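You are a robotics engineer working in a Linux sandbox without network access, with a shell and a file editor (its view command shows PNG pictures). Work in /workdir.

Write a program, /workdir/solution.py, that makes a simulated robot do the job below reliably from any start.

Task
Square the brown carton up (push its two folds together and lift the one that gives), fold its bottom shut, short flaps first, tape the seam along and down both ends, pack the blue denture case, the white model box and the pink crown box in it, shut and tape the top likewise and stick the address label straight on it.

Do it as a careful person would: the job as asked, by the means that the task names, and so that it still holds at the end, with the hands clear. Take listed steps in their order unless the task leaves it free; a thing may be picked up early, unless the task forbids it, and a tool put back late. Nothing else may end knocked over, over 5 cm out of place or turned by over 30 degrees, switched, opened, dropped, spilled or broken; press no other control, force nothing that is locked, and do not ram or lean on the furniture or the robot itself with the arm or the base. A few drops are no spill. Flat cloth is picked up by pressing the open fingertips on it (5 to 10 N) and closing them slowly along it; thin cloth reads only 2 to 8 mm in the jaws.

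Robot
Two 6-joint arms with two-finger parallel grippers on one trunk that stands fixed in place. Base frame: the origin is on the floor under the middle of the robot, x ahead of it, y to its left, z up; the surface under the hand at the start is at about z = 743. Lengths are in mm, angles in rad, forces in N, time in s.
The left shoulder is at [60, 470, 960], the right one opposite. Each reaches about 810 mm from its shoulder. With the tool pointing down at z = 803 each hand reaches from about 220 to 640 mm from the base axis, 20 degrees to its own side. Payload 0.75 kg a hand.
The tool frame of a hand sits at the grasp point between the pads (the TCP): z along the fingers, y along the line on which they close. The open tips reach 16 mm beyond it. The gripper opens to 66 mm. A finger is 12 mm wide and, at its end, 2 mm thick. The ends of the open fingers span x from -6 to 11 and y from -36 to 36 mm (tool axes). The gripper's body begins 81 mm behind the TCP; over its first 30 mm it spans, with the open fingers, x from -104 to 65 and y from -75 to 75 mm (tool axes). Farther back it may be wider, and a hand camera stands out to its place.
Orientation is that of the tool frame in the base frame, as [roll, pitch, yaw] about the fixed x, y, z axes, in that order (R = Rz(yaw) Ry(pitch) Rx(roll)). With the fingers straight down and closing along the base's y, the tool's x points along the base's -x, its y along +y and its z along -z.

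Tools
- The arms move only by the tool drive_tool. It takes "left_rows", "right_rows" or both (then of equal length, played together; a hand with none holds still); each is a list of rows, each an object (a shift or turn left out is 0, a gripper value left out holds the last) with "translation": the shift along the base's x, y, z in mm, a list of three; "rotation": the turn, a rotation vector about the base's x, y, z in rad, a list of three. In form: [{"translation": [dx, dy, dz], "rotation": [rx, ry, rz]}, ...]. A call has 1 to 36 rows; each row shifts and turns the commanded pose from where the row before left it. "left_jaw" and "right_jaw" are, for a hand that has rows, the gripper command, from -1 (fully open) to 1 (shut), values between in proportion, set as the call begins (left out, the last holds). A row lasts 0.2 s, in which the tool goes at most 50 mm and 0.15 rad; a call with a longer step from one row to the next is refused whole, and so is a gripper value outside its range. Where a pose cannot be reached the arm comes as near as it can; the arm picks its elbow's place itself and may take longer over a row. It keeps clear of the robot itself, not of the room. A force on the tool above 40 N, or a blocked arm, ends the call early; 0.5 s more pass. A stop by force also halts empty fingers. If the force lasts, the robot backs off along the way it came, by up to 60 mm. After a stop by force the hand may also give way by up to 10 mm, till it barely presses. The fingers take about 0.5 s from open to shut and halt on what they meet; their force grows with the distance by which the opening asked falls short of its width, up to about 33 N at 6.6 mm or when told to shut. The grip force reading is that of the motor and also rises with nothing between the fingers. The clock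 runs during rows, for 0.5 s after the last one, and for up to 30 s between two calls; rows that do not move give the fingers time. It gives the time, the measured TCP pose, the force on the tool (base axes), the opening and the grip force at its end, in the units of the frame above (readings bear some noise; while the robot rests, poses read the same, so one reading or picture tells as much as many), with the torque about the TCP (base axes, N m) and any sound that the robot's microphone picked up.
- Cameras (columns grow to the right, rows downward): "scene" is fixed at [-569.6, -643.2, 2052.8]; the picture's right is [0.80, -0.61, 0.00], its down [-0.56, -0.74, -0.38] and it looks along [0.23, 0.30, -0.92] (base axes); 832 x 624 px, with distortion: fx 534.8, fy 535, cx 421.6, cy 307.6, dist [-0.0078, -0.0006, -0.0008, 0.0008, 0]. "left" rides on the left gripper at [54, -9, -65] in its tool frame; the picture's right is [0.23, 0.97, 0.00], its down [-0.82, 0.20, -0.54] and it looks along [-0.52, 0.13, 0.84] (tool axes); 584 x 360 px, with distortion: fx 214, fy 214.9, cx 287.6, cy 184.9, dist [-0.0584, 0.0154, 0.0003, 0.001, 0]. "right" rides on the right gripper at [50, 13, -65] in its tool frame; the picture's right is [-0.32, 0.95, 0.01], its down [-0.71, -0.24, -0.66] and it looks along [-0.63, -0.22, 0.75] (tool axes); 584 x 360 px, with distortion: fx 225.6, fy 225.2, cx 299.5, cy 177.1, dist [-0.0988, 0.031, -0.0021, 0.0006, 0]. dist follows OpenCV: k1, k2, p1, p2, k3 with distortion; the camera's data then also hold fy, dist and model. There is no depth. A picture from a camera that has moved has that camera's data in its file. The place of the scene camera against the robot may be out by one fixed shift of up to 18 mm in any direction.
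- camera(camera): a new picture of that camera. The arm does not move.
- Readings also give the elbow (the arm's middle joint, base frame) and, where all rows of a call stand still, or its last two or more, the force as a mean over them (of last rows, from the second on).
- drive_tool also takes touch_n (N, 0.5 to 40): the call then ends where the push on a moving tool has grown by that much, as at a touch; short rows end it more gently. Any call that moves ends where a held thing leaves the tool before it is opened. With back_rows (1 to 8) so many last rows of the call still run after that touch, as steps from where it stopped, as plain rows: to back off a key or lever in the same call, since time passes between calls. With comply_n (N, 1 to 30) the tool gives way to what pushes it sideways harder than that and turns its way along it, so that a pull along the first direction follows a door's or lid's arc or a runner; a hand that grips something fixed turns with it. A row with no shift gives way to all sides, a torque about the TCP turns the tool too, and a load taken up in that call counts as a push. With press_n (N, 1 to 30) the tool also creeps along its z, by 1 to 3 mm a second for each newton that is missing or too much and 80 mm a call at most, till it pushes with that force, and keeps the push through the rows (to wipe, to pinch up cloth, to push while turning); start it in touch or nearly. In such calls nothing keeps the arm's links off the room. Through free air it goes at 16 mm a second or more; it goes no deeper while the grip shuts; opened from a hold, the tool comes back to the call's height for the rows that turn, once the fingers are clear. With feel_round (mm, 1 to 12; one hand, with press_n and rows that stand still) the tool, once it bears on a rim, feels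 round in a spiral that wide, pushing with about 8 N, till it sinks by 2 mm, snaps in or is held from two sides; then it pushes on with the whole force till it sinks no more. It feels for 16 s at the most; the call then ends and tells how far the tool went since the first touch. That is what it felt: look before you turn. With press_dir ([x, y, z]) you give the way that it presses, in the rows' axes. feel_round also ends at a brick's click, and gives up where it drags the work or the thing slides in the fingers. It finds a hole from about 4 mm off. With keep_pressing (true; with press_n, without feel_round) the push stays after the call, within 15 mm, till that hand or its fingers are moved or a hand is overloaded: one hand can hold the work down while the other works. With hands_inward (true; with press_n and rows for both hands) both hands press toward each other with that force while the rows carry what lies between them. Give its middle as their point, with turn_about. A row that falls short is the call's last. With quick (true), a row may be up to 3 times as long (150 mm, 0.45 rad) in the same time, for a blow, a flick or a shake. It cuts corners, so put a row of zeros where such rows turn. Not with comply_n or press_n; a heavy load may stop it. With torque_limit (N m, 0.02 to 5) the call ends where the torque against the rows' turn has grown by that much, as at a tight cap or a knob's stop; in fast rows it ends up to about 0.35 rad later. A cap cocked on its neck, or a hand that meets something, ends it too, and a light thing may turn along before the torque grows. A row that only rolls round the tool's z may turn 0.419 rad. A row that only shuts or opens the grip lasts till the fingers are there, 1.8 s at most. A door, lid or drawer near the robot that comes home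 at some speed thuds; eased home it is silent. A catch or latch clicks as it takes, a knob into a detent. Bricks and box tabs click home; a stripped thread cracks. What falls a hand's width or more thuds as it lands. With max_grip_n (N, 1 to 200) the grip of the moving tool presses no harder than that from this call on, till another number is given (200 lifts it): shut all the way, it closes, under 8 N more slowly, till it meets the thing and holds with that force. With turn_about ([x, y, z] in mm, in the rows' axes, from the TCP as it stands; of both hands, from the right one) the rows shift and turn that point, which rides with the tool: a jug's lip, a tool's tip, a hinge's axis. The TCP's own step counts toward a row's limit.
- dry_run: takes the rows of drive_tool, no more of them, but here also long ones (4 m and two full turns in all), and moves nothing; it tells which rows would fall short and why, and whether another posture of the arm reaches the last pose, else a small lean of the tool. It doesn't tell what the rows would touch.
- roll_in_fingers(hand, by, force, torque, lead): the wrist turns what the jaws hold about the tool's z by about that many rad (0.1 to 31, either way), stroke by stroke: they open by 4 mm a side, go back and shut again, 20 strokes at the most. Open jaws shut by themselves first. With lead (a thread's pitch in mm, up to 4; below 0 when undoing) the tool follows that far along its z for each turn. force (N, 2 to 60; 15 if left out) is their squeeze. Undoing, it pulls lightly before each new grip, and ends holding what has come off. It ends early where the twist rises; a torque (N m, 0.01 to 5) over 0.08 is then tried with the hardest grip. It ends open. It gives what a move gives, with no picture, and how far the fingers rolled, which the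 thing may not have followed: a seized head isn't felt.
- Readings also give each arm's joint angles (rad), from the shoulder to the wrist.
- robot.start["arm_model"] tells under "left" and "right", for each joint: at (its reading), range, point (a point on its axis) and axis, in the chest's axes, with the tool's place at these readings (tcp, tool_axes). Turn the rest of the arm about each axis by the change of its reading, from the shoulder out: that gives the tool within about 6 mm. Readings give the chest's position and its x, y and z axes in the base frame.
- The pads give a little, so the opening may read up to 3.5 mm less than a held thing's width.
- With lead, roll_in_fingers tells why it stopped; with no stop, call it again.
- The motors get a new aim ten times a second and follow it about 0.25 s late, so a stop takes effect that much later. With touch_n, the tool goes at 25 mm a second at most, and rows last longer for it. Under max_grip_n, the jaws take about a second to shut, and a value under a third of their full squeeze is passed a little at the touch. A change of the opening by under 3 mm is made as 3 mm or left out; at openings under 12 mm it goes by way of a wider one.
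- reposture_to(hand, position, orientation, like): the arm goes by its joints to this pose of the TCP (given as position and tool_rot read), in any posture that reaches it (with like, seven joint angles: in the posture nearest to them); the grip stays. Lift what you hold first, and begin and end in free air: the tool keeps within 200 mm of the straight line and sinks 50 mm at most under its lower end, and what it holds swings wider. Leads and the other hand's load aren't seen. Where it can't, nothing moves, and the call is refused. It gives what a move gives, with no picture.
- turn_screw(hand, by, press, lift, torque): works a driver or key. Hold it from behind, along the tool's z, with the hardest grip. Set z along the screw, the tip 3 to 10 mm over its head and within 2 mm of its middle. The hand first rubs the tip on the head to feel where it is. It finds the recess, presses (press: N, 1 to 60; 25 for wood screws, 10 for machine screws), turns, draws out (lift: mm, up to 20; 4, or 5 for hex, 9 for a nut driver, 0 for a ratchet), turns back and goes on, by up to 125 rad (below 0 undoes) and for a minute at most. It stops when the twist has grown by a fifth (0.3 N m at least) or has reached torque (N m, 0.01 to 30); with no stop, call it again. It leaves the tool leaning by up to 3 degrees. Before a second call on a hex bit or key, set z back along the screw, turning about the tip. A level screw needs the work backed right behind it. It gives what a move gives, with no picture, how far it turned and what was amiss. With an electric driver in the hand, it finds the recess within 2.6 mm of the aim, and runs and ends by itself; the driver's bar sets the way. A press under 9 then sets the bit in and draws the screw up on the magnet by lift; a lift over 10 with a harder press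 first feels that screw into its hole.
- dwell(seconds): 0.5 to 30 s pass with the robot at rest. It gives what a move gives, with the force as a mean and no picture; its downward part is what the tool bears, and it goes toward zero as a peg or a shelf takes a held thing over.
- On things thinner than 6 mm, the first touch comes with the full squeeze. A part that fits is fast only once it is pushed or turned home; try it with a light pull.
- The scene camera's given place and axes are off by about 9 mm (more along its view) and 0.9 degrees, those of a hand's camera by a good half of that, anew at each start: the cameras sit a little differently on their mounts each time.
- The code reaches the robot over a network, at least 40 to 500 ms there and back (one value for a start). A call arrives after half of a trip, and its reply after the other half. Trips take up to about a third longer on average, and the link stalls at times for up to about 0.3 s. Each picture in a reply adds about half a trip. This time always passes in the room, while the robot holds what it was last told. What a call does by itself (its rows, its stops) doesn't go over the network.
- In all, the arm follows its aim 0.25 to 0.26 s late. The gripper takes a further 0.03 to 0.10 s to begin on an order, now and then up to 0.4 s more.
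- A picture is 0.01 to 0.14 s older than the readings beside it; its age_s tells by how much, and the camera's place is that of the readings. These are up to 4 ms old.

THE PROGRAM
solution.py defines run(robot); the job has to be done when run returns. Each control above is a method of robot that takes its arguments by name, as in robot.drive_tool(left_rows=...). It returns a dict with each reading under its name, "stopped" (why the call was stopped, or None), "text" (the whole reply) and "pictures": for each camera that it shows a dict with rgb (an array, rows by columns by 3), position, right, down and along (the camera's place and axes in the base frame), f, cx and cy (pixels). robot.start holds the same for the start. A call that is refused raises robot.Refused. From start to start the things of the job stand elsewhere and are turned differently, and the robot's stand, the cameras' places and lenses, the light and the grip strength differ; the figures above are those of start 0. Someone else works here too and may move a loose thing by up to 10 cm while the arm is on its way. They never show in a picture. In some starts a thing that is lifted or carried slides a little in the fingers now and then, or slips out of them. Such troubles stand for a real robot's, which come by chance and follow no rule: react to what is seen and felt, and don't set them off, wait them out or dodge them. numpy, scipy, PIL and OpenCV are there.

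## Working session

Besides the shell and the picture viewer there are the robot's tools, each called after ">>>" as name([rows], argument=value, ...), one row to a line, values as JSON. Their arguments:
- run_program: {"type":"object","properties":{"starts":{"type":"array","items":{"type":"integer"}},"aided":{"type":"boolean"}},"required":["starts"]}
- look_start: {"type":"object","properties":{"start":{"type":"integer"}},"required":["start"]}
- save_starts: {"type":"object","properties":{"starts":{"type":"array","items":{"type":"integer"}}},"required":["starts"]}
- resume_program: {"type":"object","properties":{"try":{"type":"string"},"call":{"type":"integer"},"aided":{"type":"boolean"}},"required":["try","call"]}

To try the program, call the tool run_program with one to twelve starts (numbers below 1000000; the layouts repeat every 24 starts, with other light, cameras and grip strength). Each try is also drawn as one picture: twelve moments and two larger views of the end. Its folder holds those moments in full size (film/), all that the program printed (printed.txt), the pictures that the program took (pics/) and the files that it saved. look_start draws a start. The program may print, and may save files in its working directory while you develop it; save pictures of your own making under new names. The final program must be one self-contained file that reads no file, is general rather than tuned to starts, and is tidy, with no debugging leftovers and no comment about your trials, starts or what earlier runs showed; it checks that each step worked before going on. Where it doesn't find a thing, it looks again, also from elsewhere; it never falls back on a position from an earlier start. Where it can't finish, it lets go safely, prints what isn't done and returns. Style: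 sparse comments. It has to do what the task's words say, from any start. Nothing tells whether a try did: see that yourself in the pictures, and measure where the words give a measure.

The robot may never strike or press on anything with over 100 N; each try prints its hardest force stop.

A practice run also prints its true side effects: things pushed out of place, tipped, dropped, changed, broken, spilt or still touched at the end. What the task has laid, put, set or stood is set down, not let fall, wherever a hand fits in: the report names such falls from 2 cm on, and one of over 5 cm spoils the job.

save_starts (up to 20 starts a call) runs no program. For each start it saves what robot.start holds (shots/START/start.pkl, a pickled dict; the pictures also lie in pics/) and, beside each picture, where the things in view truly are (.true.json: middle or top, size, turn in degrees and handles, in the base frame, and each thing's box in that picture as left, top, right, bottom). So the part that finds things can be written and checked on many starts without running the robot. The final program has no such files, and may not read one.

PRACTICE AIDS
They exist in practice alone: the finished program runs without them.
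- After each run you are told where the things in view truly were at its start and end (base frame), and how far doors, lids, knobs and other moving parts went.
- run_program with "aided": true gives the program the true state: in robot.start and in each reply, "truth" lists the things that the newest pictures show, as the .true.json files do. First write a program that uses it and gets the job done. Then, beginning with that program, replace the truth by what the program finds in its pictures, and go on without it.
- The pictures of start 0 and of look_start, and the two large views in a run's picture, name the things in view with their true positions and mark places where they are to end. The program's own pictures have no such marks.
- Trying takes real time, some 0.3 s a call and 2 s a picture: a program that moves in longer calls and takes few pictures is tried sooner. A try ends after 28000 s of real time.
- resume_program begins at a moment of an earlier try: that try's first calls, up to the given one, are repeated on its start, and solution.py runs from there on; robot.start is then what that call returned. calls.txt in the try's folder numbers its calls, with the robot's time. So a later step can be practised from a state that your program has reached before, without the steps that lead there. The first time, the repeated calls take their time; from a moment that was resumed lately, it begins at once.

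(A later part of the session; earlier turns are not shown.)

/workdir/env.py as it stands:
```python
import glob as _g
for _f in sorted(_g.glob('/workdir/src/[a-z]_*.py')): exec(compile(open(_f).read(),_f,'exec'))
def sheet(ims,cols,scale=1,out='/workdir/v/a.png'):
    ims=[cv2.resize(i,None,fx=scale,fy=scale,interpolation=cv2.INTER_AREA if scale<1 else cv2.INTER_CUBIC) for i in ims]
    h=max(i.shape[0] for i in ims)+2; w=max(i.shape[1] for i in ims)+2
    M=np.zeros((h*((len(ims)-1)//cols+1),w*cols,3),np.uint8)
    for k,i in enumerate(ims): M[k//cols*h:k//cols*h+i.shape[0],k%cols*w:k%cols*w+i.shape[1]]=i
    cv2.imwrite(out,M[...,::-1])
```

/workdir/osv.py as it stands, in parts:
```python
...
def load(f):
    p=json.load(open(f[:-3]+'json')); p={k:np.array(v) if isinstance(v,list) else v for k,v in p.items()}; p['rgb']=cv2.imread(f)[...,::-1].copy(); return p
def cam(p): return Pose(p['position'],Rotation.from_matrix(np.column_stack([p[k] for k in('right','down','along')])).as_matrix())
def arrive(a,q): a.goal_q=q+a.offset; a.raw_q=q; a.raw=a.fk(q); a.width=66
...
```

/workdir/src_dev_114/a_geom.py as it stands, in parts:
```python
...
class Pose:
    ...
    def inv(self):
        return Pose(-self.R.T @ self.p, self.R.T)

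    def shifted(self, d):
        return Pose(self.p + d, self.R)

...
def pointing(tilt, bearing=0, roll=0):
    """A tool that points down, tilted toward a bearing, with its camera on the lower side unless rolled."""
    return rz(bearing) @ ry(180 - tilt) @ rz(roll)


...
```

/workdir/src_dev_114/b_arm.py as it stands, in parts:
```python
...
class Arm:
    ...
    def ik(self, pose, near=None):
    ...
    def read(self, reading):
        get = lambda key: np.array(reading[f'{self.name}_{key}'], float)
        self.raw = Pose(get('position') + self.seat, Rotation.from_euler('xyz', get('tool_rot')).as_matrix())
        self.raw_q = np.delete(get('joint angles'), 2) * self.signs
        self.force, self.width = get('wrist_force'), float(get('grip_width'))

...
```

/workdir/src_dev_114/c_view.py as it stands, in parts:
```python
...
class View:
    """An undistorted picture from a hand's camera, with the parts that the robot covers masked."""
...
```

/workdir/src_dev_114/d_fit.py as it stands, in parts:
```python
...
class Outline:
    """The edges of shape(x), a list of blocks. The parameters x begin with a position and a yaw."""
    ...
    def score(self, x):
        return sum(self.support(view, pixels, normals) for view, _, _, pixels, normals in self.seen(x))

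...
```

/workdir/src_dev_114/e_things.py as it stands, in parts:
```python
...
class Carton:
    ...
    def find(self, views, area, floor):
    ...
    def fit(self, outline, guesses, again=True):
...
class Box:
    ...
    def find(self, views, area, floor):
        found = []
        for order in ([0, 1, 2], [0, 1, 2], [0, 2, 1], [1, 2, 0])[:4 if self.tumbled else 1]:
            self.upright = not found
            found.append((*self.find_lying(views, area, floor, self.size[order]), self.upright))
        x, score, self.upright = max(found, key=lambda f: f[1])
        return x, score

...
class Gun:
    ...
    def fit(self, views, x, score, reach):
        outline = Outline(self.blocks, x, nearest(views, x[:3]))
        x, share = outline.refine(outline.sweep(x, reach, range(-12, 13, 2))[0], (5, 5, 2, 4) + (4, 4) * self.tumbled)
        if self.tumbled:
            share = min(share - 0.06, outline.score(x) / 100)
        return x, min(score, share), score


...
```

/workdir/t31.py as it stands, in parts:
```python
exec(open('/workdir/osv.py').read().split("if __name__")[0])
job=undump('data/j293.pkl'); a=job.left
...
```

View /workdir/v/a.png

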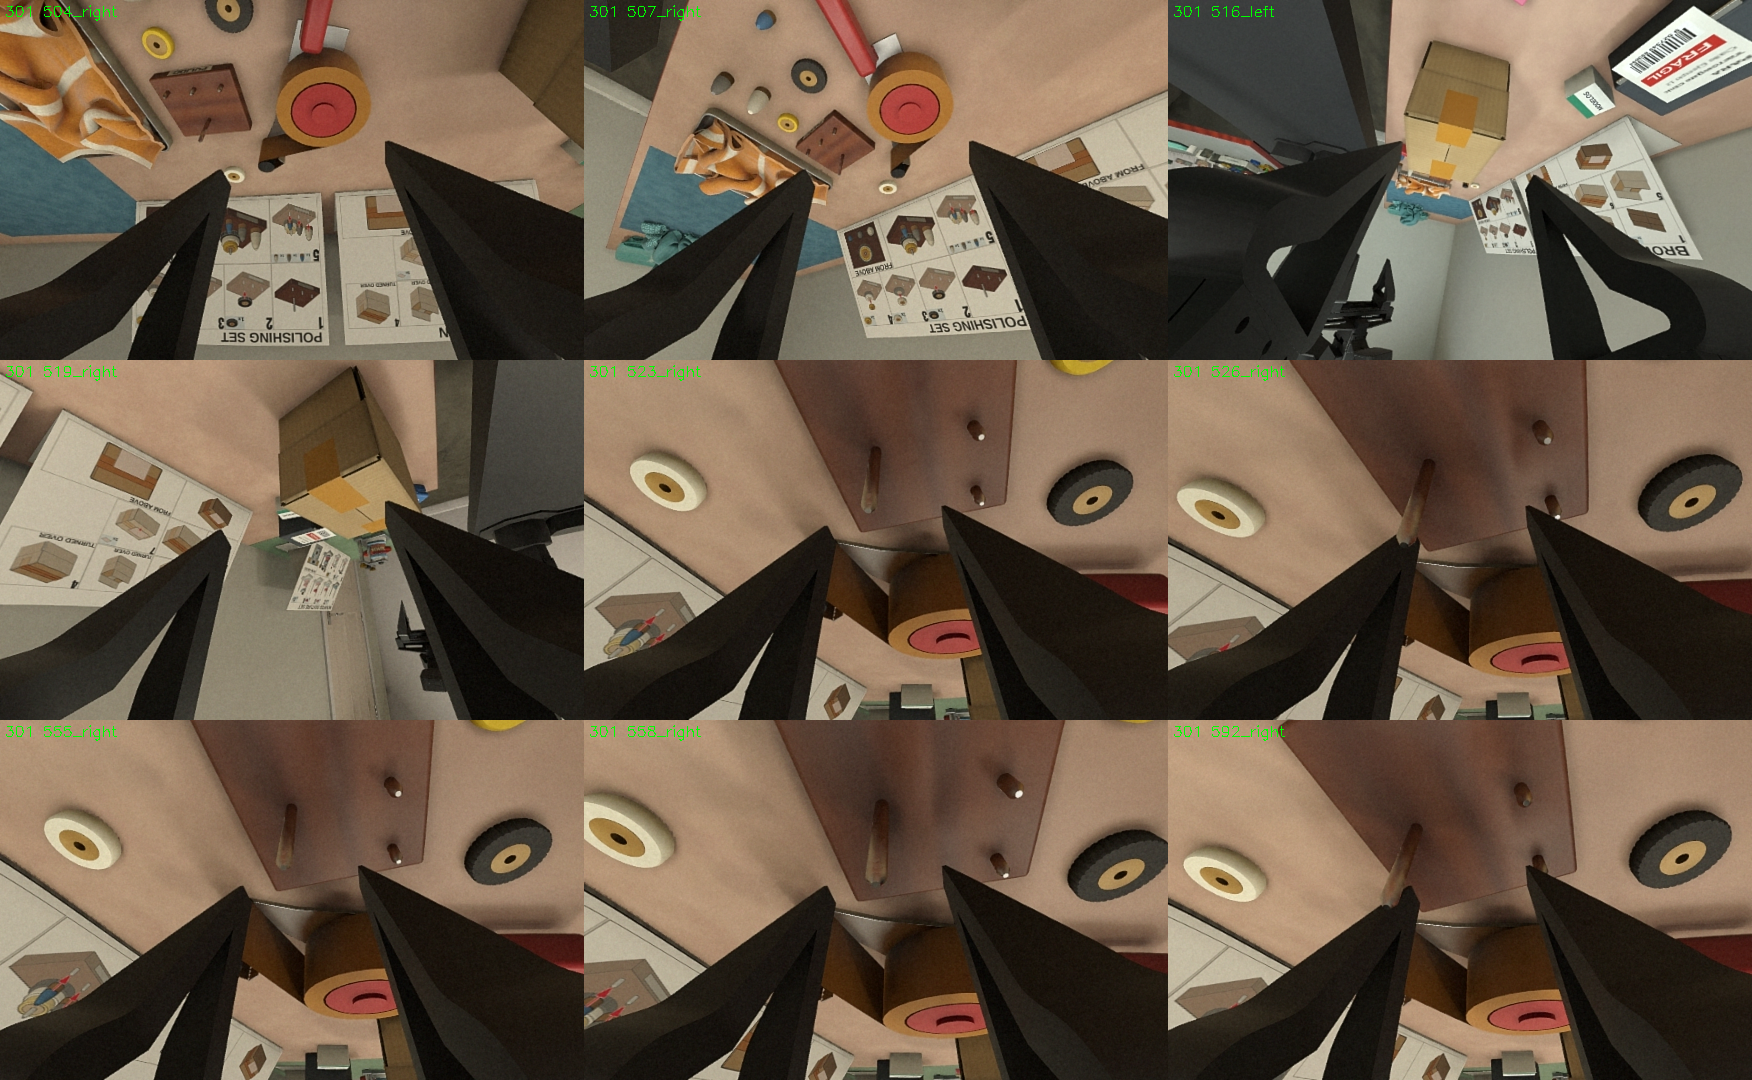

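```bash
cd /workdir && cat src/d_fit.py src/e_things.py
```

```text
# ---------------------------------------------------------------- fitting blocks to pictures

class Outline:
    """The edges of shape(x), a list of blocks. The parameters x begin with a position and a yaw."""

    def __init__(self, shape, x, views, screens=(), step=8):
        self.shape, self.views, self.screens = shape, views, list(screens)
        self.samples = [block.edges(step) for block in shape(x)]

    def points(self, blocks):
        return np.vstack([b.pose @ (s[:, 0] * b.size / 2) for b, s in zip(blocks, self.samples)])

    def seen(self, x, cell=6):
        """For each view: the numbers, places, pixels and normals of the samples in sight, one to a cell of pixels."""
        blocks = self.shape(x)
        points = self.points(blocks)
        along, facing = np.vstack([s[:, 1:] @ b.pose.R.T for b, s in zip(blocks, self.samples)]).transpose(1, 0, 2)
        for view in self.views:
            rays = unit(points - view.pose.p)
            own = np.flatnonzero(view.pick(view.clear, points)[1] & (abs((rays * facing).sum(1)) < 0.13)
                                 & (abs((rays * along).sum(1)) < 0.96))
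            for block in blocks + self.screens:
                own = own[~block.hides(view.pose.p, points[own])]
            if len(own) > 5:
                own = own[np.unique(view.project(points[own])[0] // cell @ (1, 1e5), return_index=True)[1]]
                pixels = view.project(points[own])[0]
                yield view, own, points[own], pixels, unit(view.project(points[own] + along[own])[0] - pixels)[:, ::-1] * (1, -1)

    @staticmethod
    def support(view, pixels, normals):
        column, row = np.moveaxis(np.clip(pixels / 2 + 0.5, 0, np.array(view.lines.shape[:0:-1]) - 1).astype(int), -1, 0)
        return view.lines[np.rint(heading(normals.T) / 15).astype(int) % 12, row, column].sum(-1, dtype=float) - 0.06 * len(normals)

    def score(self, x):
        return sum(self.support(view, pixels, normals) for view, _, _, pixels, normals in self.seen(x))

    def sweep(self, x, reach, turns, cell=4):
        """The best few of all shifts within reach at each of the turns."""
        shifts = grid((-reach, -reach), (reach + 1, reach + 1), max(cell, reach / 22), 0)
        scores = np.zeros((len(turns),) + shifts.shape[:2])
        for score, yaw in zip(scores, turns):
            for view, _, points, _, normals in self.seen(changed(x, 3, x[3] + yaw)):
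                score += self.support(view, view.project(points[::2] + shifts[:, :, None])[0], normals[::2])
        peaks = sorted(np.argwhere(scores == ndimage.maximum_filter(scores, 5)), key=lambda p: -scores[tuple(p)])
        return [np.concatenate([x[:3] + shifts[i, j], [x[3] + turns[k]], x[4:]]) for k, i, j in peaks[:3]]

    def best(self, x, options):
        """The best of many options that are seen much like x."""
        points = np.array([self.points(self.shape(option)) for option in options])
        return options[np.argmax(sum(self.support(view, view.project(points[:, own])[0], normals)
                                     for view, own, _, _, normals in self.seen(x)))]

    def scan(self, x, index, values):
        return max((changed(x, index, v) for v in values), key=self.score)

    def refine(self, x, spread, widths=(3, 2, 1.5, 1, 1, 0.8)):
        """Draws the edges to those in the pictures. Returns x and the share of the samples that lie on one."""
        start, spread, share = x, np.array(spread, float), 0
        free = np.flatnonzero(spread)
        offsets = np.arange(-7, 7.1, 0.5)
        for width in widths:
            nearby = np.array([self.points(self.shape(changed(x, i, x[i] + 0.1))) for i in free])
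            H, g, hits = np.diag(spread[free] ** -2.0), (start - x)[free] / spread[free] ** 2, [[False]]
            for view, own, points, pixels, normals in self.seen(x, 1):
                across = pixels[:, None] + offsets[:, None] * normals[:, None]
                profile = sum(cv2.remap(view.tone, (across + t * normals[:, None, ::-1] * (1, -1)).astype(np.float32),
                                        None, cv2.INTER_LINEAR) for t in (-1.5, 0, 1.5)) / 3
                slope = norm(profile[:, 2:] - profile[:, :-2], axis=-1)
                before, here, after = slope[:, :-2], slope[:, 1:-1], slope[:, 2:]
                place = offsets[2:-2] + 0.25 * (after - before) / np.maximum(2 * here - before - after, 1e-6)
                clearness = (here >= np.maximum(before, after)) * here ** 2 / (here ** 2 + 0.03 ** 2)
                weight = clearness * np.exp(-0.5 * (place / width) ** 2)
                weight /= weight.sum(1, keepdims=True) + 0.3
                J = ((view.project(nearby[:, own])[0] - pixels) * normals).sum(-1) * 10
                H += J * weight.sum(1) @ J.T / width ** 2
                g += J @ (weight * place).sum(1) / width ** 2
                close = np.maximum(view.focus[0] / norm(points - view.pose.p, axis=1, keepdims=True), 1)
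                hits.append(((clearness > 0.4) & (abs(place) < close)).any(1))
            x, share = changed(x, free, x[free] + np.linalg.solve(H, g)), np.concatenate(hits).mean()
        return x, share


def changed(x, index, value):
    x = np.array(x, float)
    x[index] = value
    return x


def grid(low, high, cell, z):
    return np.stack(np.meshgrid(np.arange(low[0], high[0], cell), np.arange(low[1], high[1], cell), [float(z)]), -1)[:, :, 0]


def vote(views, points, colour):
    """The share of the views in which each point has the colour."""
    values, seen = zip(*(view.pick(view.mask(colour).astype(np.float32), points) for view in views))
    return (np.array(values) * seen).sum(0) / (np.sum(seen, 0) + 0.03 * len(views))


def match(points, marks, yaws):
    """Where on a level grid a pattern fits best. Its marks are lines, each with a map that is high along them."""
    cell, best = points[0, 1, 0] - points[0, 0, 0], (-1, None)
    for yaw in yaws:
        score = 1
        for lines, layer in marks:
            dots = np.vstack([np.linspace(a, b, int(norm(vec(*a) - b)) + 1) for a, b in lines]) @ rz(yaw)[:2, :2].T / cell
            half = int(abs(dots).max()) + 1.5
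            kernel = np.histogram2d(dots[:, 1], dots[:, 0], np.arange(-half, half + 1))[0] / len(dots)
            layer = (layer(yaw) if callable(layer) else layer).astype(np.float32)
            score = score * cv2.filter2D(layer, -1, kernel, borderType=cv2.BORDER_CONSTANT)
        if score.max() > best[0]:
            best = score.max(), Pose(points.reshape(-1, 3)[score.argmax()], rz(yaw))
    return best[1], abs(best[0]) ** (1 / len(marks))


def loop(corners):
    return list(zip(corners, np.roll(corners, 1, 0)))


def oblong(length, width, y=0):
    return loop(vec((1, 1), (1, -1), (-1, -1), (-1, 1)) * (length / 2, width / 2) + (0, y))


def circle(radius):
    return loop([rz(a)[:2, 0] * radius for a in range(0, 360, 30)])


def rim_points(half_length, half_width):
    return np.vstack([np.linspace((*a, 0), (*b, 0), 9)[1:] for a, b in oblong(2 * half_length, 2 * half_width)])


# ---------------------------------------------------------------- the things

BENCH, FEEDER = 743, 75
LENGTH, WIDTH, HEIGHT, FLAP, BOARD = 200, 140, 91, 71, 4
SIDES = LEFT, RIGHT, NEAR, FAR = range(4)


def frame(x):
    return Pose(x[:3], rz(x[3]))


class Carton:
    """Its x holds the point of the table under its middle, its yaw, its skew and the angles of the four flaps
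    that are up or, while it lies, toward the robot. Its length runs from the left arm to the right one."""
    name = 'carton'

    def __init__(self):
        self.x, self.lying, self.lower, self.taped = None, True, 0, False

    def middle(self, x):
        if self.lying:
            return frame(x) @ Pose(UP * (WIDTH / 2 * cosd(x[4]) + BOARD), rx(90))
        return frame(x).raised(HEIGHT / 2 + (BOARD / 2 if self.lower else FLAP))

    @property
    def rim(self):
        return self.middle(self.x).raised(HEIGHT / 2)

    @property
    def flaps(self):
        return self.x[5:]

    def blocks(self, x):
        across, pose, blocks = rz(-x[4]) @ EY * WIDTH / 2, self.middle(x), []
        for side, wall in enumerate((Pose(-EX * LENGTH / 2, rz(180 - x[4])), Pose(EX * LENGTH / 2, rz(-x[4])),
                                     Pose(-across, rz(-90)), Pose(across, rz(90)))):
            wall = pose @ wall @ Pose(EX * BOARD / 2)
            length, top = (WIDTH, HEIGHT / 2 - 3.5) if side < NEAR else (LENGTH, HEIGHT / 2)
            blocks.append(Block(wall, (BOARD, length, 2 * top)))
            for end, angle in ((1, x[5 + side]), (-1, self.lower)):
                hinge = wall @ Pose(UP * end * top, ry(-end * angle))
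                blocks.append(Block(hinge.ahead(end * FLAP / 2), (BOARD, length - 6, FLAP)))
        return blocks

    def turned(self, spot):
        """The carton after a quarter turn away from the robot."""
        other = copy.copy(self)
        other.lying, other.lower, other.taped = not self.lying, self.lower if self.lying else 90, False
        other.x = vec(*spot.p, spot.yaw, 2, 0, 0, 0, 0)
        return other

    def find(self, views, area, floor):
        if self.x is None:
            return self.find_flat(views, area, floor)
        outline = Outline(self.blocks, self.x, views, step=12)
        found = (self.find_flat(views, area, floor) if self.x[4] > 85
                 else self.fit(outline, outline.sweep(self.x, 44, range(-15, 16, 3))))
        if found[1] > 0.48:
            return found
        guesses = [x for skew in ((0,) if self.lower or self.taped else range(0, 81 if self.lying else 41, 10))
                   for x in outline.sweep(changed(self.x, 4, skew), 140, range(-48, 49, 6))]
        return max(found, self.fit(outline, sorted(guesses, key=outline.score)[-5:]), key=lambda f: f[1])

    def fit(self, outline, guesses, again=True):
        fixed, found = self.lying or self.taped, []
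        for x in guesses:
            lean = vec(*rz(x[3])[:, 0] * -self.lying * WIDTH / 2 * sind(1) * cosd(x[4]), 0, 1, 0, 0, 0, 0)
            x = max((x + k * lean for k in range(-12, 13, 2) if not (k and (self.lower or self.taped))), key=outline.score)
            for side in () if fixed else SIDES:
                angles = [a for a in range(-12, 91, 3) if side >= NEAR or abs(a - self.flaps[side]) < 36]
                x = outline.scan(x, 5 + side, angles)
            found.append(outline.refine(x, (8, 8, 0.3, 4, 4) + (0 if fixed else 6,) * 4))
        rating = lambda f: outline.score(f[0]) * f[1]
        best = max(found, key=rating)
        if again and best[1] < 0.75:
            return max(best, self.fit(outline, [changed(best[0], [3, 4], best[0][3:5] + d) for d in (-3, 3)], False), key=rating)
        return best

    def find_flat(self, views, area, floor):
        creases = [((-170, y), (170, y)) for y in (-115, -44, 44, 115)]
        folds = [((x, -115), (x, 115)) for x in (-170, 170)] + [((x, 45 * s), (x, 115 * s)) for x in (-34, -26) for s in (-1, 1)]
        found = []
        for z in (-2, 8, 18) if self.x is None else (9,):
            points = grid(*area, 4, floor + z)
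            tones, seen = zip(*(view.pick(view.tone, points) for view in views))
            seen = ndimage.binary_erosion(seen, np.ones((1, 3, 3)))[..., None]
            u, v = ((g * seen).sum(0) / (seen.sum(0) + 0.1 * len(views)) for g in np.gradient(tones, axis=(2, 1)))
            slope = [(a * b).sum(-1).astype(np.float32) for a, b in ((u, u), (u, v), (v, v))]
            found.append(match(points, [(folds, lambda yaw: ridges(slope, yaw, 0.02)),
                                        (creases, lambda yaw: ridges(slope, yaw + 90, 0.02))], range(-170, 10, 2)))
        pose, _ = max(found, key=lambda f: f[1])
        x = vec(*pose.raised(-10).p, pose.yaw, 88, 0, 0, 0, 0)
        x, share = Outline(self.blocks, x, views, step=16).refine(x, (9, 9, 9 if self.x is None else 0.3, 3))
        return x, 1.25 * share


class Box:
    """One of the things to pack. Its x holds the middle of its bottom, its yaw and its size."""

    def __init__(self, name, size, radius, colour, patch_colour, patch):
        self.name, self.size, self.radius = name, vec(*size), radius
        self.colour, self.patch_colour, self.patch = colour, patch_colour, patch
        self.x, self.tumbled, self.upright, self.decoy = None, False, True, None

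    def blocks(self, x):
        length, width, y = self.patch * x[[4, 5, 5]] * self.upright
        body = frame(x).raised(x[6] / 2), x[4:7]
        return [Rounded(*body, self.radius) if self.radius else Block(*body),
                Block(frame(x) @ Pose((0, y, x[6])), (length, width, 0))]

    def find(self, views, area, floor):
        found = []
        for order in ([0, 1, 2], [0, 1, 2], [0, 2, 1], [1, 2, 0])[:4 if self.tumbled else 1]:
            self.upright = not found
            found.append((*self.find_lying(views, area, floor, self.size[order]), self.upright))
        x, score, self.upright = max(found, key=lambda f: f[1])
        return x, score

    def find_lying(self, views, area, floor, size):
        points, (length, width, y) = grid(*area, 2.5, floor + size[2]), self.patch * size[[0, 1, 1]] * self.upright
        body = vote(views, points, self.colour) * (self.upright or self.decoy.distance(points) > 0)
        parts = [(oblong(0.82 * size[0], 0.72 * size[1] - y, -y / 2), body), (oblong(*size[:2] + 20), 1 - body)]
        if self.upright:
            parts.append((oblong(0.8 * length, 0.6 * width, y), vote(views, points, self.patch_colour)))
        pose, score = match(points, parts, range(0, 360 if y else 180, 6))
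        x = vec(*pose.p[:2], floor, pose.yaw, *size)
        outline = Outline(self.blocks, x, nearest(views, pose.p), step=5)
        x, share = outline.refine(outline.sweep(x, 4, range(-12, 13, 4))[0], (5, 5, 0.3, 6, 3, 2, 2), (2, 1.5, 1, 0.8, 0.8))
        return x, min(score if self.upright else score ** 3, share)


class Label:
    """The label on its feeder; its x axis leads from the free end to the feeder."""
    name = 'address label'
    x = None

    @staticmethod
    def blocks(x):
        return [Block(frame(x), (114, 76, 0)), Block(frame(x) @ Pose(-3 * EX), (20, 62, 0))]

    @property
    def feeder(self):
        return Block(frame(self.x) @ Pose((32, 0, -38)), (110, 120, 74))

    def find(self, views, area, floor):
        points = grid(*area, 3, floor + FEEDER)
        white = vote(views, points, 'white')
        pose, score = match(points, [(oblong(12, 54), vote(views, points, 'red')), (oblong(104, 68), white),
                                     (oblong(134, 96), 1 - white)], range(-90, 90, 4))
        x = vec(*pose.p, pose.yaw)
        x, share = Outline(self.blocks, x, nearest(views, pose.p)).refine(x, (5, 5, 3, 4))
        return x, min(score, share)


class Gun:
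    """The tape gun. Its origin is the middle of the roller; its x axis leads from the handle to it and z out of the hub.
    Its x holds the middle of the roll and the yaw, roll and pitch."""
    name = 'tape gun'
    hub, handle = vec(-106, 60, 1), vec(-236, 36, 0)
    parts = (Drum(Pose(hub), (110, 110, 50)), Drum(Pose(hub), (76, 76, 50.2)), Drum(Pose(), (23, 23, 52)),
             Block(Pose((-233, 36, 0)), (126, 21, 29)), Wedge(Pose((-88, 36.5, -27.5)), (190, 81, 2)))
    rests = (29, 0, 0), (26, 180, 0), (55, -90, -21), (58, 90, -7)  # height, roll and pitch: flat or on edge
    x, tumbled = None, False

    def pose(self, x):
        return frame(x) @ Pose(R=ry(x[5]) @ rx(x[4])) @ Pose(-self.hub)

    def level(self, x):
        """The pose of a gun that lies flat, hub up, with its handle in the same place."""
        return Pose(self.pose(x) @ self.handle, rz(x[3])) @ Pose(-self.handle)

    def blocks(self, x):
        return [self.pose(x) @ part for part in self.parts]

    def find(self, views, area, floor):
        points, found = grid(np.add(area[0], -130), np.add(area[1], 130), 4, floor + 54), []
        red, handle = vote(views, points, 'red'), vote(views, points - 18 * UP, 'red')
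        for height, roll, pitch in self.rests[:4 if self.tumbled else 1]:
            bare, brown = slice(9, 11) if roll else slice(12), vote(views, points + 46 * UP * bool(pitch), 'brown')
            marks = [(oblong(40, 24), brown)] if pitch else [(circle(28)[bare], red), (circle(47)[bare], brown)]
            marks += [(circle(66), 1 - red), ([[(x, -24 * cosd(roll)) for x in (-180, -80)]], handle)]
            for yaws in np.split(np.arange(0, 360, 4), 3 if self.tumbled else 1):
                pose, score = match(points, marks, yaws)
                found.append(self.fit(views, vec(*pose.p[:2], floor + height, pose.yaw, roll, pitch), score, 24 if pitch else 8))
        x, _, score = max(found, key=lambda f: f[1])
        if self.tumbled:  # it may lean on something
            found += [self.fit(views, x + (0, 0, abs(roll) / 2 + abs(pitch), 0, roll, pitch), score, 12)
                      for roll in range(-22, 23, 11) for pitch in (-7, 0, 7)]
        return max(found, key=lambda f: f[1])[:2]

    def fit(self, views, x, score, reach):
        outline = Outline(self.blocks, x, nearest(views, x[:3]))
        x, share = outline.refine(outline.sweep(x, reach, range(-12, 13, 2))[0], (5, 5, 2, 4) + (4, 4) * self.tumbled)
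        if self.tumbled:
            share = min(share - 0.06, outline.score(x) / 100)
        return x, min(score, share), score


class HeldGun(Gun):
    """Its x holds how far the gun has slipped in the fingers, and its swing, pry and twist between them."""
    bulk = vec((0, 0, 14, 15), (0, 0, -14, 15), (-35, 18, 0, 30), (-180, 36, 0, 18),
               *[(30 * cosd(a) - 107, 30 * sind(a) + 60, 0, 29) for a in range(0, 360, 60)])
    x = vec(-3, 1, 0, 133, 0, 0)

    def __init__(self, arm):
        self.arm = arm

    @staticmethod
    def grip(x):
        return Pose(x[:3] + Gun.handle, rx(x[5]) @ rz(-x[4]) @ pointing(x[3])).ahead(-13)

    def find(self, views):
        hand = self.arm.pose
        shape = lambda x: [pose @ part for pose in [hand @ self.grip(x).inv()] for part in self.parts]
        outline = Outline(shape, self.x, views)
        x, pries = changed(self.x, [1, 5], (1, 0)), np.arange(-8, 11, 1.5)
        x = outline.best(x, [changed(x, [3, 4], (swing, pry)) for swing in np.arange(95, 165, 1.5) for pry in pries])
        x = outline.best(x, [changed(x, [0, 4], (x[0] + slip, pry)) for slip in range(-30, 25, 6) for pry in pries])
        x = outline.best(x, [changed(x, [0, 2, 3], (x[0] + slip, sunk, x[3] - (sunk - x[2]) / 2.4 + swing))
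                             for slip in (-6, 0, 6) for sunk in range(-12, 29, 4) for swing in np.arange(-3, 4, 1.5)])
        return outline.refine(x, (6, 2, 4, 3, 3, 3))


def nearest(views, point, count=8):
    return sorted((v for v in views if v.pick(v.clear, point[None])[1][0]), key=lambda v: norm(v.pose.p - point))[:count]
```

```bash
cd /workdir && cat src/c_view.py; cat osv.py
```

```text
# ---------------------------------------------------------------- cameras

HUES = {'blue': (212, 18, 0.3), 'green': (158, 22, 0.25), 'pink': (335, 22, 0.18), 'red': (0, 17, 0.42), 'brown': (34, 15, 0.27)}


class View:
    """An undistorted picture from a hand's camera, with the parts that the robot covers masked."""

    def __init__(self, rig, arm, picture):
        self.arm, self.q = arm, arm.raw_q
        R = Rotation.from_matrix(np.column_stack([picture[k] for k in ('right', 'down', 'along')])).as_matrix()
        self.mount = arm.fk(self.q).inv() @ Pose(picture['position'] + arm.seat, R)
        self.focus, self.centre = vec(picture['f'], picture.get('fy', picture['f'])), vec(picture['cx'], picture['cy'])
        K = np.vstack([np.column_stack([np.diag(self.focus), self.centre]), UP])
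        rgb = np.asarray(picture['rgb'], np.uint8)
        self.size = rgb.shape[1::-1]
        grid = cv2.initUndistortRectifyMap(K, vec(*picture.get('dist', np.zeros(5))), None, K, self.size, cv2.CV_32FC2)[0]
        self.rgb = cv2.remap(rgb, grid, None, cv2.INTER_CUBIC, borderMode=cv2.BORDER_REPLICATE)
        self.place()
        self.clear = np.zeros(rgb.shape[:2], np.uint8)
        self.clear[3:-3, 3:-3] = 1
        tip, root = (vec(*itertools.product(*ranges)) for ranges in (((-8, 13), (-2, 5), (18,)), ((-38, 25), (-2, 27), (-50,))))
        for side in (-1, 1):
            finger = (np.linspace(tip, root, 12).reshape(-1, 3) + EY * arm.width / 2) * vec(1, side, 1)
            pixels, depth = self.project(arm.pose @ finger)
            cv2.fillConvexPoly(self.clear, cv2.convexHull(pixels[depth > 8].astype(np.int32)), 0)
        balls = rig.other(arm).balls(rig.other(arm).q)
        balls = np.delete(balls, np.arange(len(rig.other(arm).load)) + 2 * len(FINGER) + len(PALM), 0)
        for pixel, depth, radius in zip(*self.project(balls[:, :3]), balls[:, 3]):
            if depth > radius + 20:
                cv2.circle(self.clear, tuple(map(int, pixel)), int(1.25 * radius * self.focus[0] / depth), 0, -1)

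    def place(self):
        self.pose = self.arm.fk(self.q + self.arm.offset) @ self.mount @ self.arm.eye

    def project(self, points):
        c = (points - self.pose.p) @ self.pose.R
        return c[..., :2] / np.maximum(c[..., 2:], 1e-2) * self.focus + self.centre, c[..., 2]

    def pick(self, image, points):
        """The image's values at the points, and which of them are in sight."""
        pixels = self.project(points)[0].astype(np.float32)
        shape, pixels = pixels.shape[:-1], pixels.reshape(len(pixels), -1, 2)
        return (cv2.remap(image, pixels, None, cv2.INTER_LINEAR).reshape(shape + image.shape[2:]),
                cv2.remap(self.clear, pixels, None, cv2.INTER_NEAREST).reshape(shape) > 0)

    @cached_property
    def tone(self):
        """Brightness and two colour differences, all logarithmic."""
        r, g, b = cv2.split(np.log(cv2.GaussianBlur(self.rgb.astype(np.float32), None, 0.6) + 12))
        return np.dstack([(r + g + b) / 3, 2 * (r - g), 1.5 * (g - b)])

    def mask(self, colour):
        hue, saturation, value = cv2.split(cv2.cvtColor((self.rgb / self.arm.white).astype(np.float32), cv2.COLOR_RGB2HSV))
        if colour == 'white':
            return (saturation < np.where(hue > 150, 0.2, 0.12)) & (value > 0.6)
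        middle, spread, least = HUES[colour]
        return (abs(wrap(hue - middle, 360)) < spread) & (saturation > least) & (value > 0.25)

    @cached_property
    def features(self):
        sift = cv2.SIFT_create(900, contrastThreshold=0.012, enable_precise_upscale=True)
        keys, marks = sift.detectAndCompute(cv2.cvtColor(self.rgb, cv2.COLOR_RGB2GRAY), cv2.erode(self.clear, np.ones((9, 9))))
        marks = np.zeros((0, 128)) if marks is None else np.sqrt(marks / marks.sum(1, keepdims=True))
        return (np.reshape([k.pt for k in keys], (-1, 2)) - self.centre) / self.focus, marks

    @cached_property
    def lines(self):
        """For twelve directions, at half size: how much an edge across that direction stands out nearby."""
        slope = slopes(cv2.GaussianBlur(self.tone, None, 0.8))
        floor = 2 * np.median(np.sqrt(slope[0] + slope[2]))
        maps = [cv2.dilate(ridges(slope, 15 * k, floor) * self.clear, np.ones((3, 3))) for k in range(12)]
        maps = np.array([cv2.pyrDown(m) for m in maps])
        return (maps - maps.mean(0)).astype(np.float16)


def slopes(image):
    u, v = np.gradient(image, axis=(1, 0))
    return (u * u).sum(-1), (u * v).sum(-1), (v * v).sum(-1)


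def ridges(slope, angle, floor):
    c, s = float(cosd(angle)), float(sind(angle))
    across = c * c * slope[0] + 2 * c * s * slope[1] + s * s * slope[2]
    ridge = np.maximum(np.sqrt(abs(across)) - 1.7 * np.sqrt(abs(slope[0] + slope[2] - across)), 0)
    return ridge / (ridge + floor + 1e-4)


def tie_points(views, gate):
    """Points that three or more views share, and rows of view, point and normalised picture position."""
    uv, marks = zip(*(view.features for view in views))
    rays = [unit(np.column_stack([u, np.ones(len(u))])) @ view.pose.R.T for u, view in zip(uv, views)]
    first, links = np.cumsum([0] + [len(u) for u in uv]), [np.zeros((0, 2), int)]
    for i, j in itertools.combinations([i for i in range(len(views)) if len(uv[i]) > 15], 2):
        normals = unit(np.cross(rays[i], views[i].pose.p - views[j].pose.p))
        alike = marks[i] @ marks[j].T * (abs(normals @ rays[j].T) < gate)
        mate = alike.argmax(1)
        second, best = np.sqrt(np.maximum(2 - 2 * np.partition(alike, -2)[:, -2:], 0)).T
        own = np.flatnonzero((best < 0.78 * second) & (best < 0.5) & (alike.argmax(0)[mate] == np.arange(len(mate))))
        if gate > 0.02:
            agree = cv2.findEssentialMat(uv[i][own], uv[j][mate[own]], np.eye(3), cv2.RANSAC, 0.999, 1 / 220)[1] if len(own) > 13 else None
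            own = own[agree.ravel() > 0] if np.count_nonzero(agree) > 12 else own[:0]
        links.append(np.column_stack([own + first[i], mate[own] + first[j]]))
    links, uv, rays = np.vstack(links), np.vstack(uv), np.vstack(rays)
    group = connected_components(sparse.coo_matrix((np.ones(len(links)), links.T), (len(uv),) * 2), directed=False)[1]
    camera = np.repeat(np.arange(len(views)), np.diff(first))
    origins = np.array([v.pose.p for v in views])[camera]
    points, seen = [], []
    for label in np.flatnonzero(np.bincount(group) >= 3):
        own = np.flatnonzero(group == label)
        across = np.eye(3) - rays[own, :, None] * rays[own, None]
        point = np.linalg.lstsq(across.sum(0), np.einsum('nij,nj->i', across, origins[own]), rcond=None)[0]
        sight = point - origins[own]
        if len(set(camera[own])) >= 0.8 * len(own) and (unit(sight) * rays[own]).sum(1).min() > np.cos(gate) \
                and 100 < norm(sight, axis=1).min() < 1000:
            seen += [(camera[i], len(points), *uv[i]) for i in own]
            points.append(point)
    return np.reshape(points, (-1, 3)), np.reshape(seen, (-1, 4))


def calibrate(arms, views, gate):
    """Finds the joint offsets and the seats of arms and cameras by bundle adjustment. Returns the points that fit well."""
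    points, seen = tie_points(views, gate)
    if len(points) < 40:
        raise Failed('the pictures share too little to calibrate the arms')
    camera, point = seen[:, :2].T.astype(int)
    spread = np.concatenate([rad([1, 0.4, 0.4, 3, 1.5, 2.4]), [3] * 5, [6], rad([0.3] * 3)])

    def cameras(x):
        for arm, v in zip(arms, x.reshape(2, -1) * spread):
            arm.adjust(v[:6], v[6:9], Pose(v[9:12], turn(v[12:])))
        for view in views:
            view.place()
        return np.array([v.pose.p for v in views]), np.array([v.pose.R for v in views])

    def blocks(values, columns, count):
        shape = (values.shape[1] * len(values), values.shape[2] * count)
        return sparse.bsr_matrix((values, columns, np.arange(len(values) + 1)), shape=shape).tocsr()

    x = np.ravel([np.concatenate([arm.offset, arm.seat, arm.eye.p, turn_of(arm.eye.R)]) / spread for arm in arms])
    for k in range(18):
        moved = [cameras(x + d) for d in np.eye(len(x)) * 1e-3]
        C, R = cameras(x)
        D = np.array([np.hstack([c - C, turn_of(r @ R.transpose(0, 2, 1))]).ravel() for c, r in moved]).T * 1e3
        sight = points[point] - C[camera]
        local = np.einsum('nij,ni->nj', R[camera], sight)
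        uv = local[:, :2] / local[:, 2:]
        miss = (uv - seen[:, 2:]) * 220
        weight = 1 / np.hypot(max(0.5, 60 * gate * 0.65 ** k), norm(miss, axis=1))
        P = np.concatenate([np.tile(np.eye(2), (len(uv), 1, 1)), -uv[:, :, None]], 2)
        P = P * (220 * weight / local[:, 2])[:, None, None] @ R[camera].transpose(0, 2, 1)
        Jc = blocks(np.concatenate([-P, np.cross(P, sight[:, None])], 2), camera, len(views))
        Jp = blocks(P, point, len(points))
        V = np.tile(np.eye(3) * 1e-4, (len(points), 1, 1))
        np.add.at(V, point, P.transpose(0, 2, 1) @ P)
        doubt = np.linalg.inv(V)
        V, W, r = blocks(doubt, np.arange(len(points)), len(points)), Jc.T @ Jp, (miss * weight[:, None]).ravel()
        H = D.T @ (Jc.T @ Jc - W @ V @ W.T).toarray() @ D + np.eye(len(x))
        step = -np.linalg.solve(H, D.T @ (Jc.T @ r - W @ (V @ (Jp.T @ r))) + x)
        x += step
        points -= (V @ (Jp.T @ r + W.T @ (D @ step))).reshape(-1, 3)
    cameras(x)
    return points[(np.bincount(point, norm(miss, axis=1) < 1) >= 3) & (np.trace(doubt, axis1=1, axis2=2) < 60)]


def balance(arm, views):
    """Takes the brightest of the nearly grey things in an arm's views for white."""
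    pixels = np.vstack([view.rgb[::3, ::3].reshape(-1, 3) for view in views if view.arm is arm])
    pixels = pixels[pixels.max(1) < 250]
    arm.white = np.median(pixels[pixels.min(1) >= np.percentile(pixels.min(1), 98.5)], axis=0)


def looking(arm, target, bearing, slope, distance):
    """A tool pose whose camera sees the target past the fingers."""
    R = pointing(90 - slope, bearing)
    return Pose(target - R[:, 2] * distance, R @ ry(-deg(np.arcsin(arm.sight[0])) - 18)) @ Pose(-CAMERA)


"""offline survey from a run's pictures: osv.py RUN start... -> data/j{start}.pkl"""
exec(open('/workdir/t1.py').read())
import json,glob
def load(f):
    p=json.load(open(f[:-3]+'json')); p={k:np.array(v) if isinstance(v,list) else v for k,v in p.items()}; p['rgb']=cv2.imread(f)[...,::-1].copy(); return p
def cam(p): return Pose(p['position'],Rotation.from_matrix(np.column_stack([p[k] for k in('right','down','along')])).as_matrix())
def arrive(a,q): a.goal_q=q+a.offset; a.raw_q=q; a.raw=a.fk(q); a.width=66
trace=lambda *a:0
def offline(run,s):
    d=f'runs/{run}_start{s}/pics'; st=pickle.load(open('shots/0/start.pkl','rb')); files={}; mount={}
    for n,side in(('left',1),('right',-1)):
        files[n]=sorted(glob.glob(f'{d}/*_{n}.png'))
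        M=[Pose((x,y*side,z),pointing(t,b*side,r*side)).inv()@cam(load(f)) for (x,y,z,t,b,r),f in zip(SURVEY,files[n][1:])]
        mount[n]=Pose(np.median([m.p for m in M],0),Rotation.from_matrix([m.R for m in M]).mean().as_matrix())
        st['pictures'][n]=p=load(files[n].pop(0)); T=cam(p)@mount[n].inv(); st[n+'_position']=T.p; st[n+'_tool_rot']=Rotation.from_matrix(T.R).as_euler('xyz')
    class R: start=st
    job=Job(R)
    for a in job.arms: arrive(a,a.ik(a.raw,a.raw_q))
    def reach(self,ways,gap=None):
        for a,w in ways.items(): arrive(a,a.plan(w)[1][0]-a.offset)
    def view(a,f):
        p=load(f); arrive(a,a.ik((cam(p)@mount[a.name].inv()).shifted(a.seat),a.raw_q)); return View(job,a,p)
    r0,p0=Rig.reach,Bench.pictures
    Rig.reach=reach; Bench.pictures=lambda s,*arms:[view(a,files[a.name].pop(0)) for a in arms]
    job.survey(); Rig.reach,Bench.pictures=r0,p0; job.robot=None; job.mounts=mount
    return job
if __name__=='__main__' and sys.argv[0].endswith('osv.py'):
    for s in sys.argv[2:]:
        try: job=offline(sys.argv[1],s); dump(job,f'data/j{s}.pkl'); print(s,job.carton.x[:4].round(),[b.x[:2].round().tolist() for b in job.boxes+[job.gun]],deg(job.right.offset).round(1),flush=True)
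        except Exception as e: print(s,'ERR',e)
```

```bash
cd /workdir && export OMP_NUM_THREADS=1 && cat t1.py && nproc && (for s in 294 295 296 297 298 299 300 301 302 303 304 305; do echo $s; done | xargs -P 6 -n 1 python3 osv.py 114) && cat > g301.py <<'E'
exec(open('/workdir/osv.py').read())
job=pickle.load(open('data/j301.pkl','rb'))
def view(job,run,s,name):
    a=job.left if 'left' in name else job.right
    p=load(f'runs/{run}_start{s}/pics/{name}.png'); arrive(a,a.ik((cam(p)@job.mounts[a.name].inv()).shifted(a.seat),a.raw_q)); return View(job,a,p)
g=job.gun; print(g.x.round())
job.left.raw_q=job.left.ik(Pose((300,480,1060),pointing(0)))[0]
for pair in ((504,507),(536,539),(570,574),(602,605),(636,639)):
    V=[view(job,114,301,f'{n}_right') for n in pair]
    for g.tumbled in (False,True):
        x,s=g.find(V,(g.x-150,g.x+150),job.floor); print(pair,g.tumbled,x.round(),round(s,2),[np.round(v,2) for v in g.fit(V,x,1,8)],round(Outline(g.blocks,x,V).score(x)))
        print('   at home',[np.round(v,2) for v in g.fit(V,g.x,1,20)],round(Outline(g.blocks,x,V).score(g.fit(V,g.x,1,20)[0])))
E
python3 g301.py
```

```text
exec(open('env.py').read())
def draw(v,O,x,col=(255,0,0),k=2):
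    im=cv2.resize(v.rgb,None,fx=k,fy=k,interpolation=cv2.INTER_CUBIC)
    for w,_,_,px,_ in O.seen(x):
        if w is v:
            for p in px: cv2.circle(im,tuple(np.rint((p+.5)*k-.5).astype(int).tolist()),1,col,-1)
    return im
def crop(v,O,x,k=3,r=40):
    c=np.clip(v.project(np.mean([b.pose.p for b in O.shape(x)],0))[0],r,np.array(v.size)-r).astype(int); return draw(v,O,x,k=k)[(c[1]-r)*k:(c[1]+r)*k,(c[0]-r)*k:(c[0]+r)*k]
def plan_view(job,polys=(),k=.36):
    im=cv2.resize(np.where(job.space>0,200,90).astype(np.uint8).T[::-1,::-1].copy(),None,fx=5*k,fy=5*k,interpolation=0); im=np.dstack([im]*3).copy()
    P=lambda p:np.rint((vec(AREA[1][1],AREA[1][0])-np.array(p)[...,1::-1])*k).astype(np.int32)
    for n,ts in job.things.items():
        for t in ts:
            if n in('table','stand'): continue
            if isinstance(t,Block): cv2.polylines(im,[cv2.convexHull(P(t.corners))],True,(120,60,0) if n=='carton' else (0,0,255))
            else: [cv2.circle(im,tuple(p.tolist()),1,(255,0,255)) for p in P(t)]
    for p,c in polys: cv2.polylines(im,[P(p)],True,c)
    return im
def why(a,poses):
    poses=filled(poses)
    for q in a.ik(poses[0]):
        t=[q]
        for p in poses[1:]: t.append(a.ik(p,t[-1]))
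        r=[a.room(q) for q in t]; i=int(np.argmin(r)); print('  ',a.name,'room %.2f at %d/%d'%(r[i],i,len(t)),deg(t[i]).round(),'first',deg(t[0]).round()[3:],'last',deg(t[-1]).round()[3:],'jump %.2f'%abs(np.diff(t,axis=0)).max(initial=0))
1
297 [ 465. -138.  750.  -24.] [[552.0, 44.0], [385.0, 165.0], [561.0, 182.0], [531.0, -352.0]] [ 0.8  0.8 -1.2 -1.1 -0.2  1.3]
299 [ 418. -220.  749.  -36.] [[324.0, 50.0], [457.0, -38.0], [394.0, 22.0], [386.0, -514.0]] [ 0.1 -0.4 -0.2 -0.5  0.9  1.2]
295 [ 387. -181.  733. -105.] [[336.0, 85.0], [429.0, 76.0], [502.0, 19.0], [398.0, -442.0]] [-0.2 -0.3 -0.3  1.8 -0.9 -1.5]
294 [ 299. -309.  739. -106.] [[321.0, -47.0], [465.0, -51.0], [454.0, 44.0], [468.0, -557.0]] [-0.1 -0.5  0.1 -0.9 -0.8  3. ]
298 [480. -60. 728. -59.] [[484.0, 312.0], [357.0, 181.0], [495.0, 218.0], [634.0, -251.0]] [-2.  -0.2  0.9  4.2 -0.   0.8]
296 [389. -93. 735. -99.] [[480.0, 178.0], [381.0, 191.0], [565.0, -89.0], [436.0, -324.0]] [-0.9 -0.5  0.4  2.3  1.8  0.1]
301 [ 386. -174.  742.  -96.] [[324.0, 152.0], [586.0, -13.0], [394.0, 95.0], [433.0, -458.0]] [-0.8 -0.4  0.4  0.2  2.3  1. ]
300 [ 364. -245.  746.  -96.] [[341.0, 65.0], [423.0, 30.0], [540.0, -181.0], [477.0, -569.0]] [-0.5 -0.3 -0.5  1.   0.6  3.1]
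305 [ 454. -204.  738.  -96.] [[463.0, 139.0], [330.0, 105.0], [465.0, 39.0], [522.0, -451.0]] [-0.5 -0.3 -0.2  0.3 -0.2  2.8]
302 [ 401. -152.  740.  -71.] [[290.0, 165.0], [409.0, 155.0], [386.0, 49.0], [522.0, -373.0]] [ 0.6 -0.1  0.1 -3.7  0.5 -0.6]
303 [400. -55. 731. -69.] [[346.0, 214.0], [247.0, 268.0], [468.0, 276.0], [537.0, -271.0]] [ 0.4 -0.3  0.2 -1.5 -0.5  1.5]
304 [ 398. -215.  745.  -85.] [[351.0, 68.0], [446.0, 70.0], [368.0, -17.0], [547.0, -467.0]] [ 0.   0.4 -0.2  0.   0.5 -0.7]Traceback (most recent call last):
  File "/workdir/g301.py", line 2, in <module>
    job=pickle.load(open('data/j301.pkl','rb'))
_pickle.UnpicklingError: A load persistent id instruction was encountered, but no persistent_load function was specified.
```

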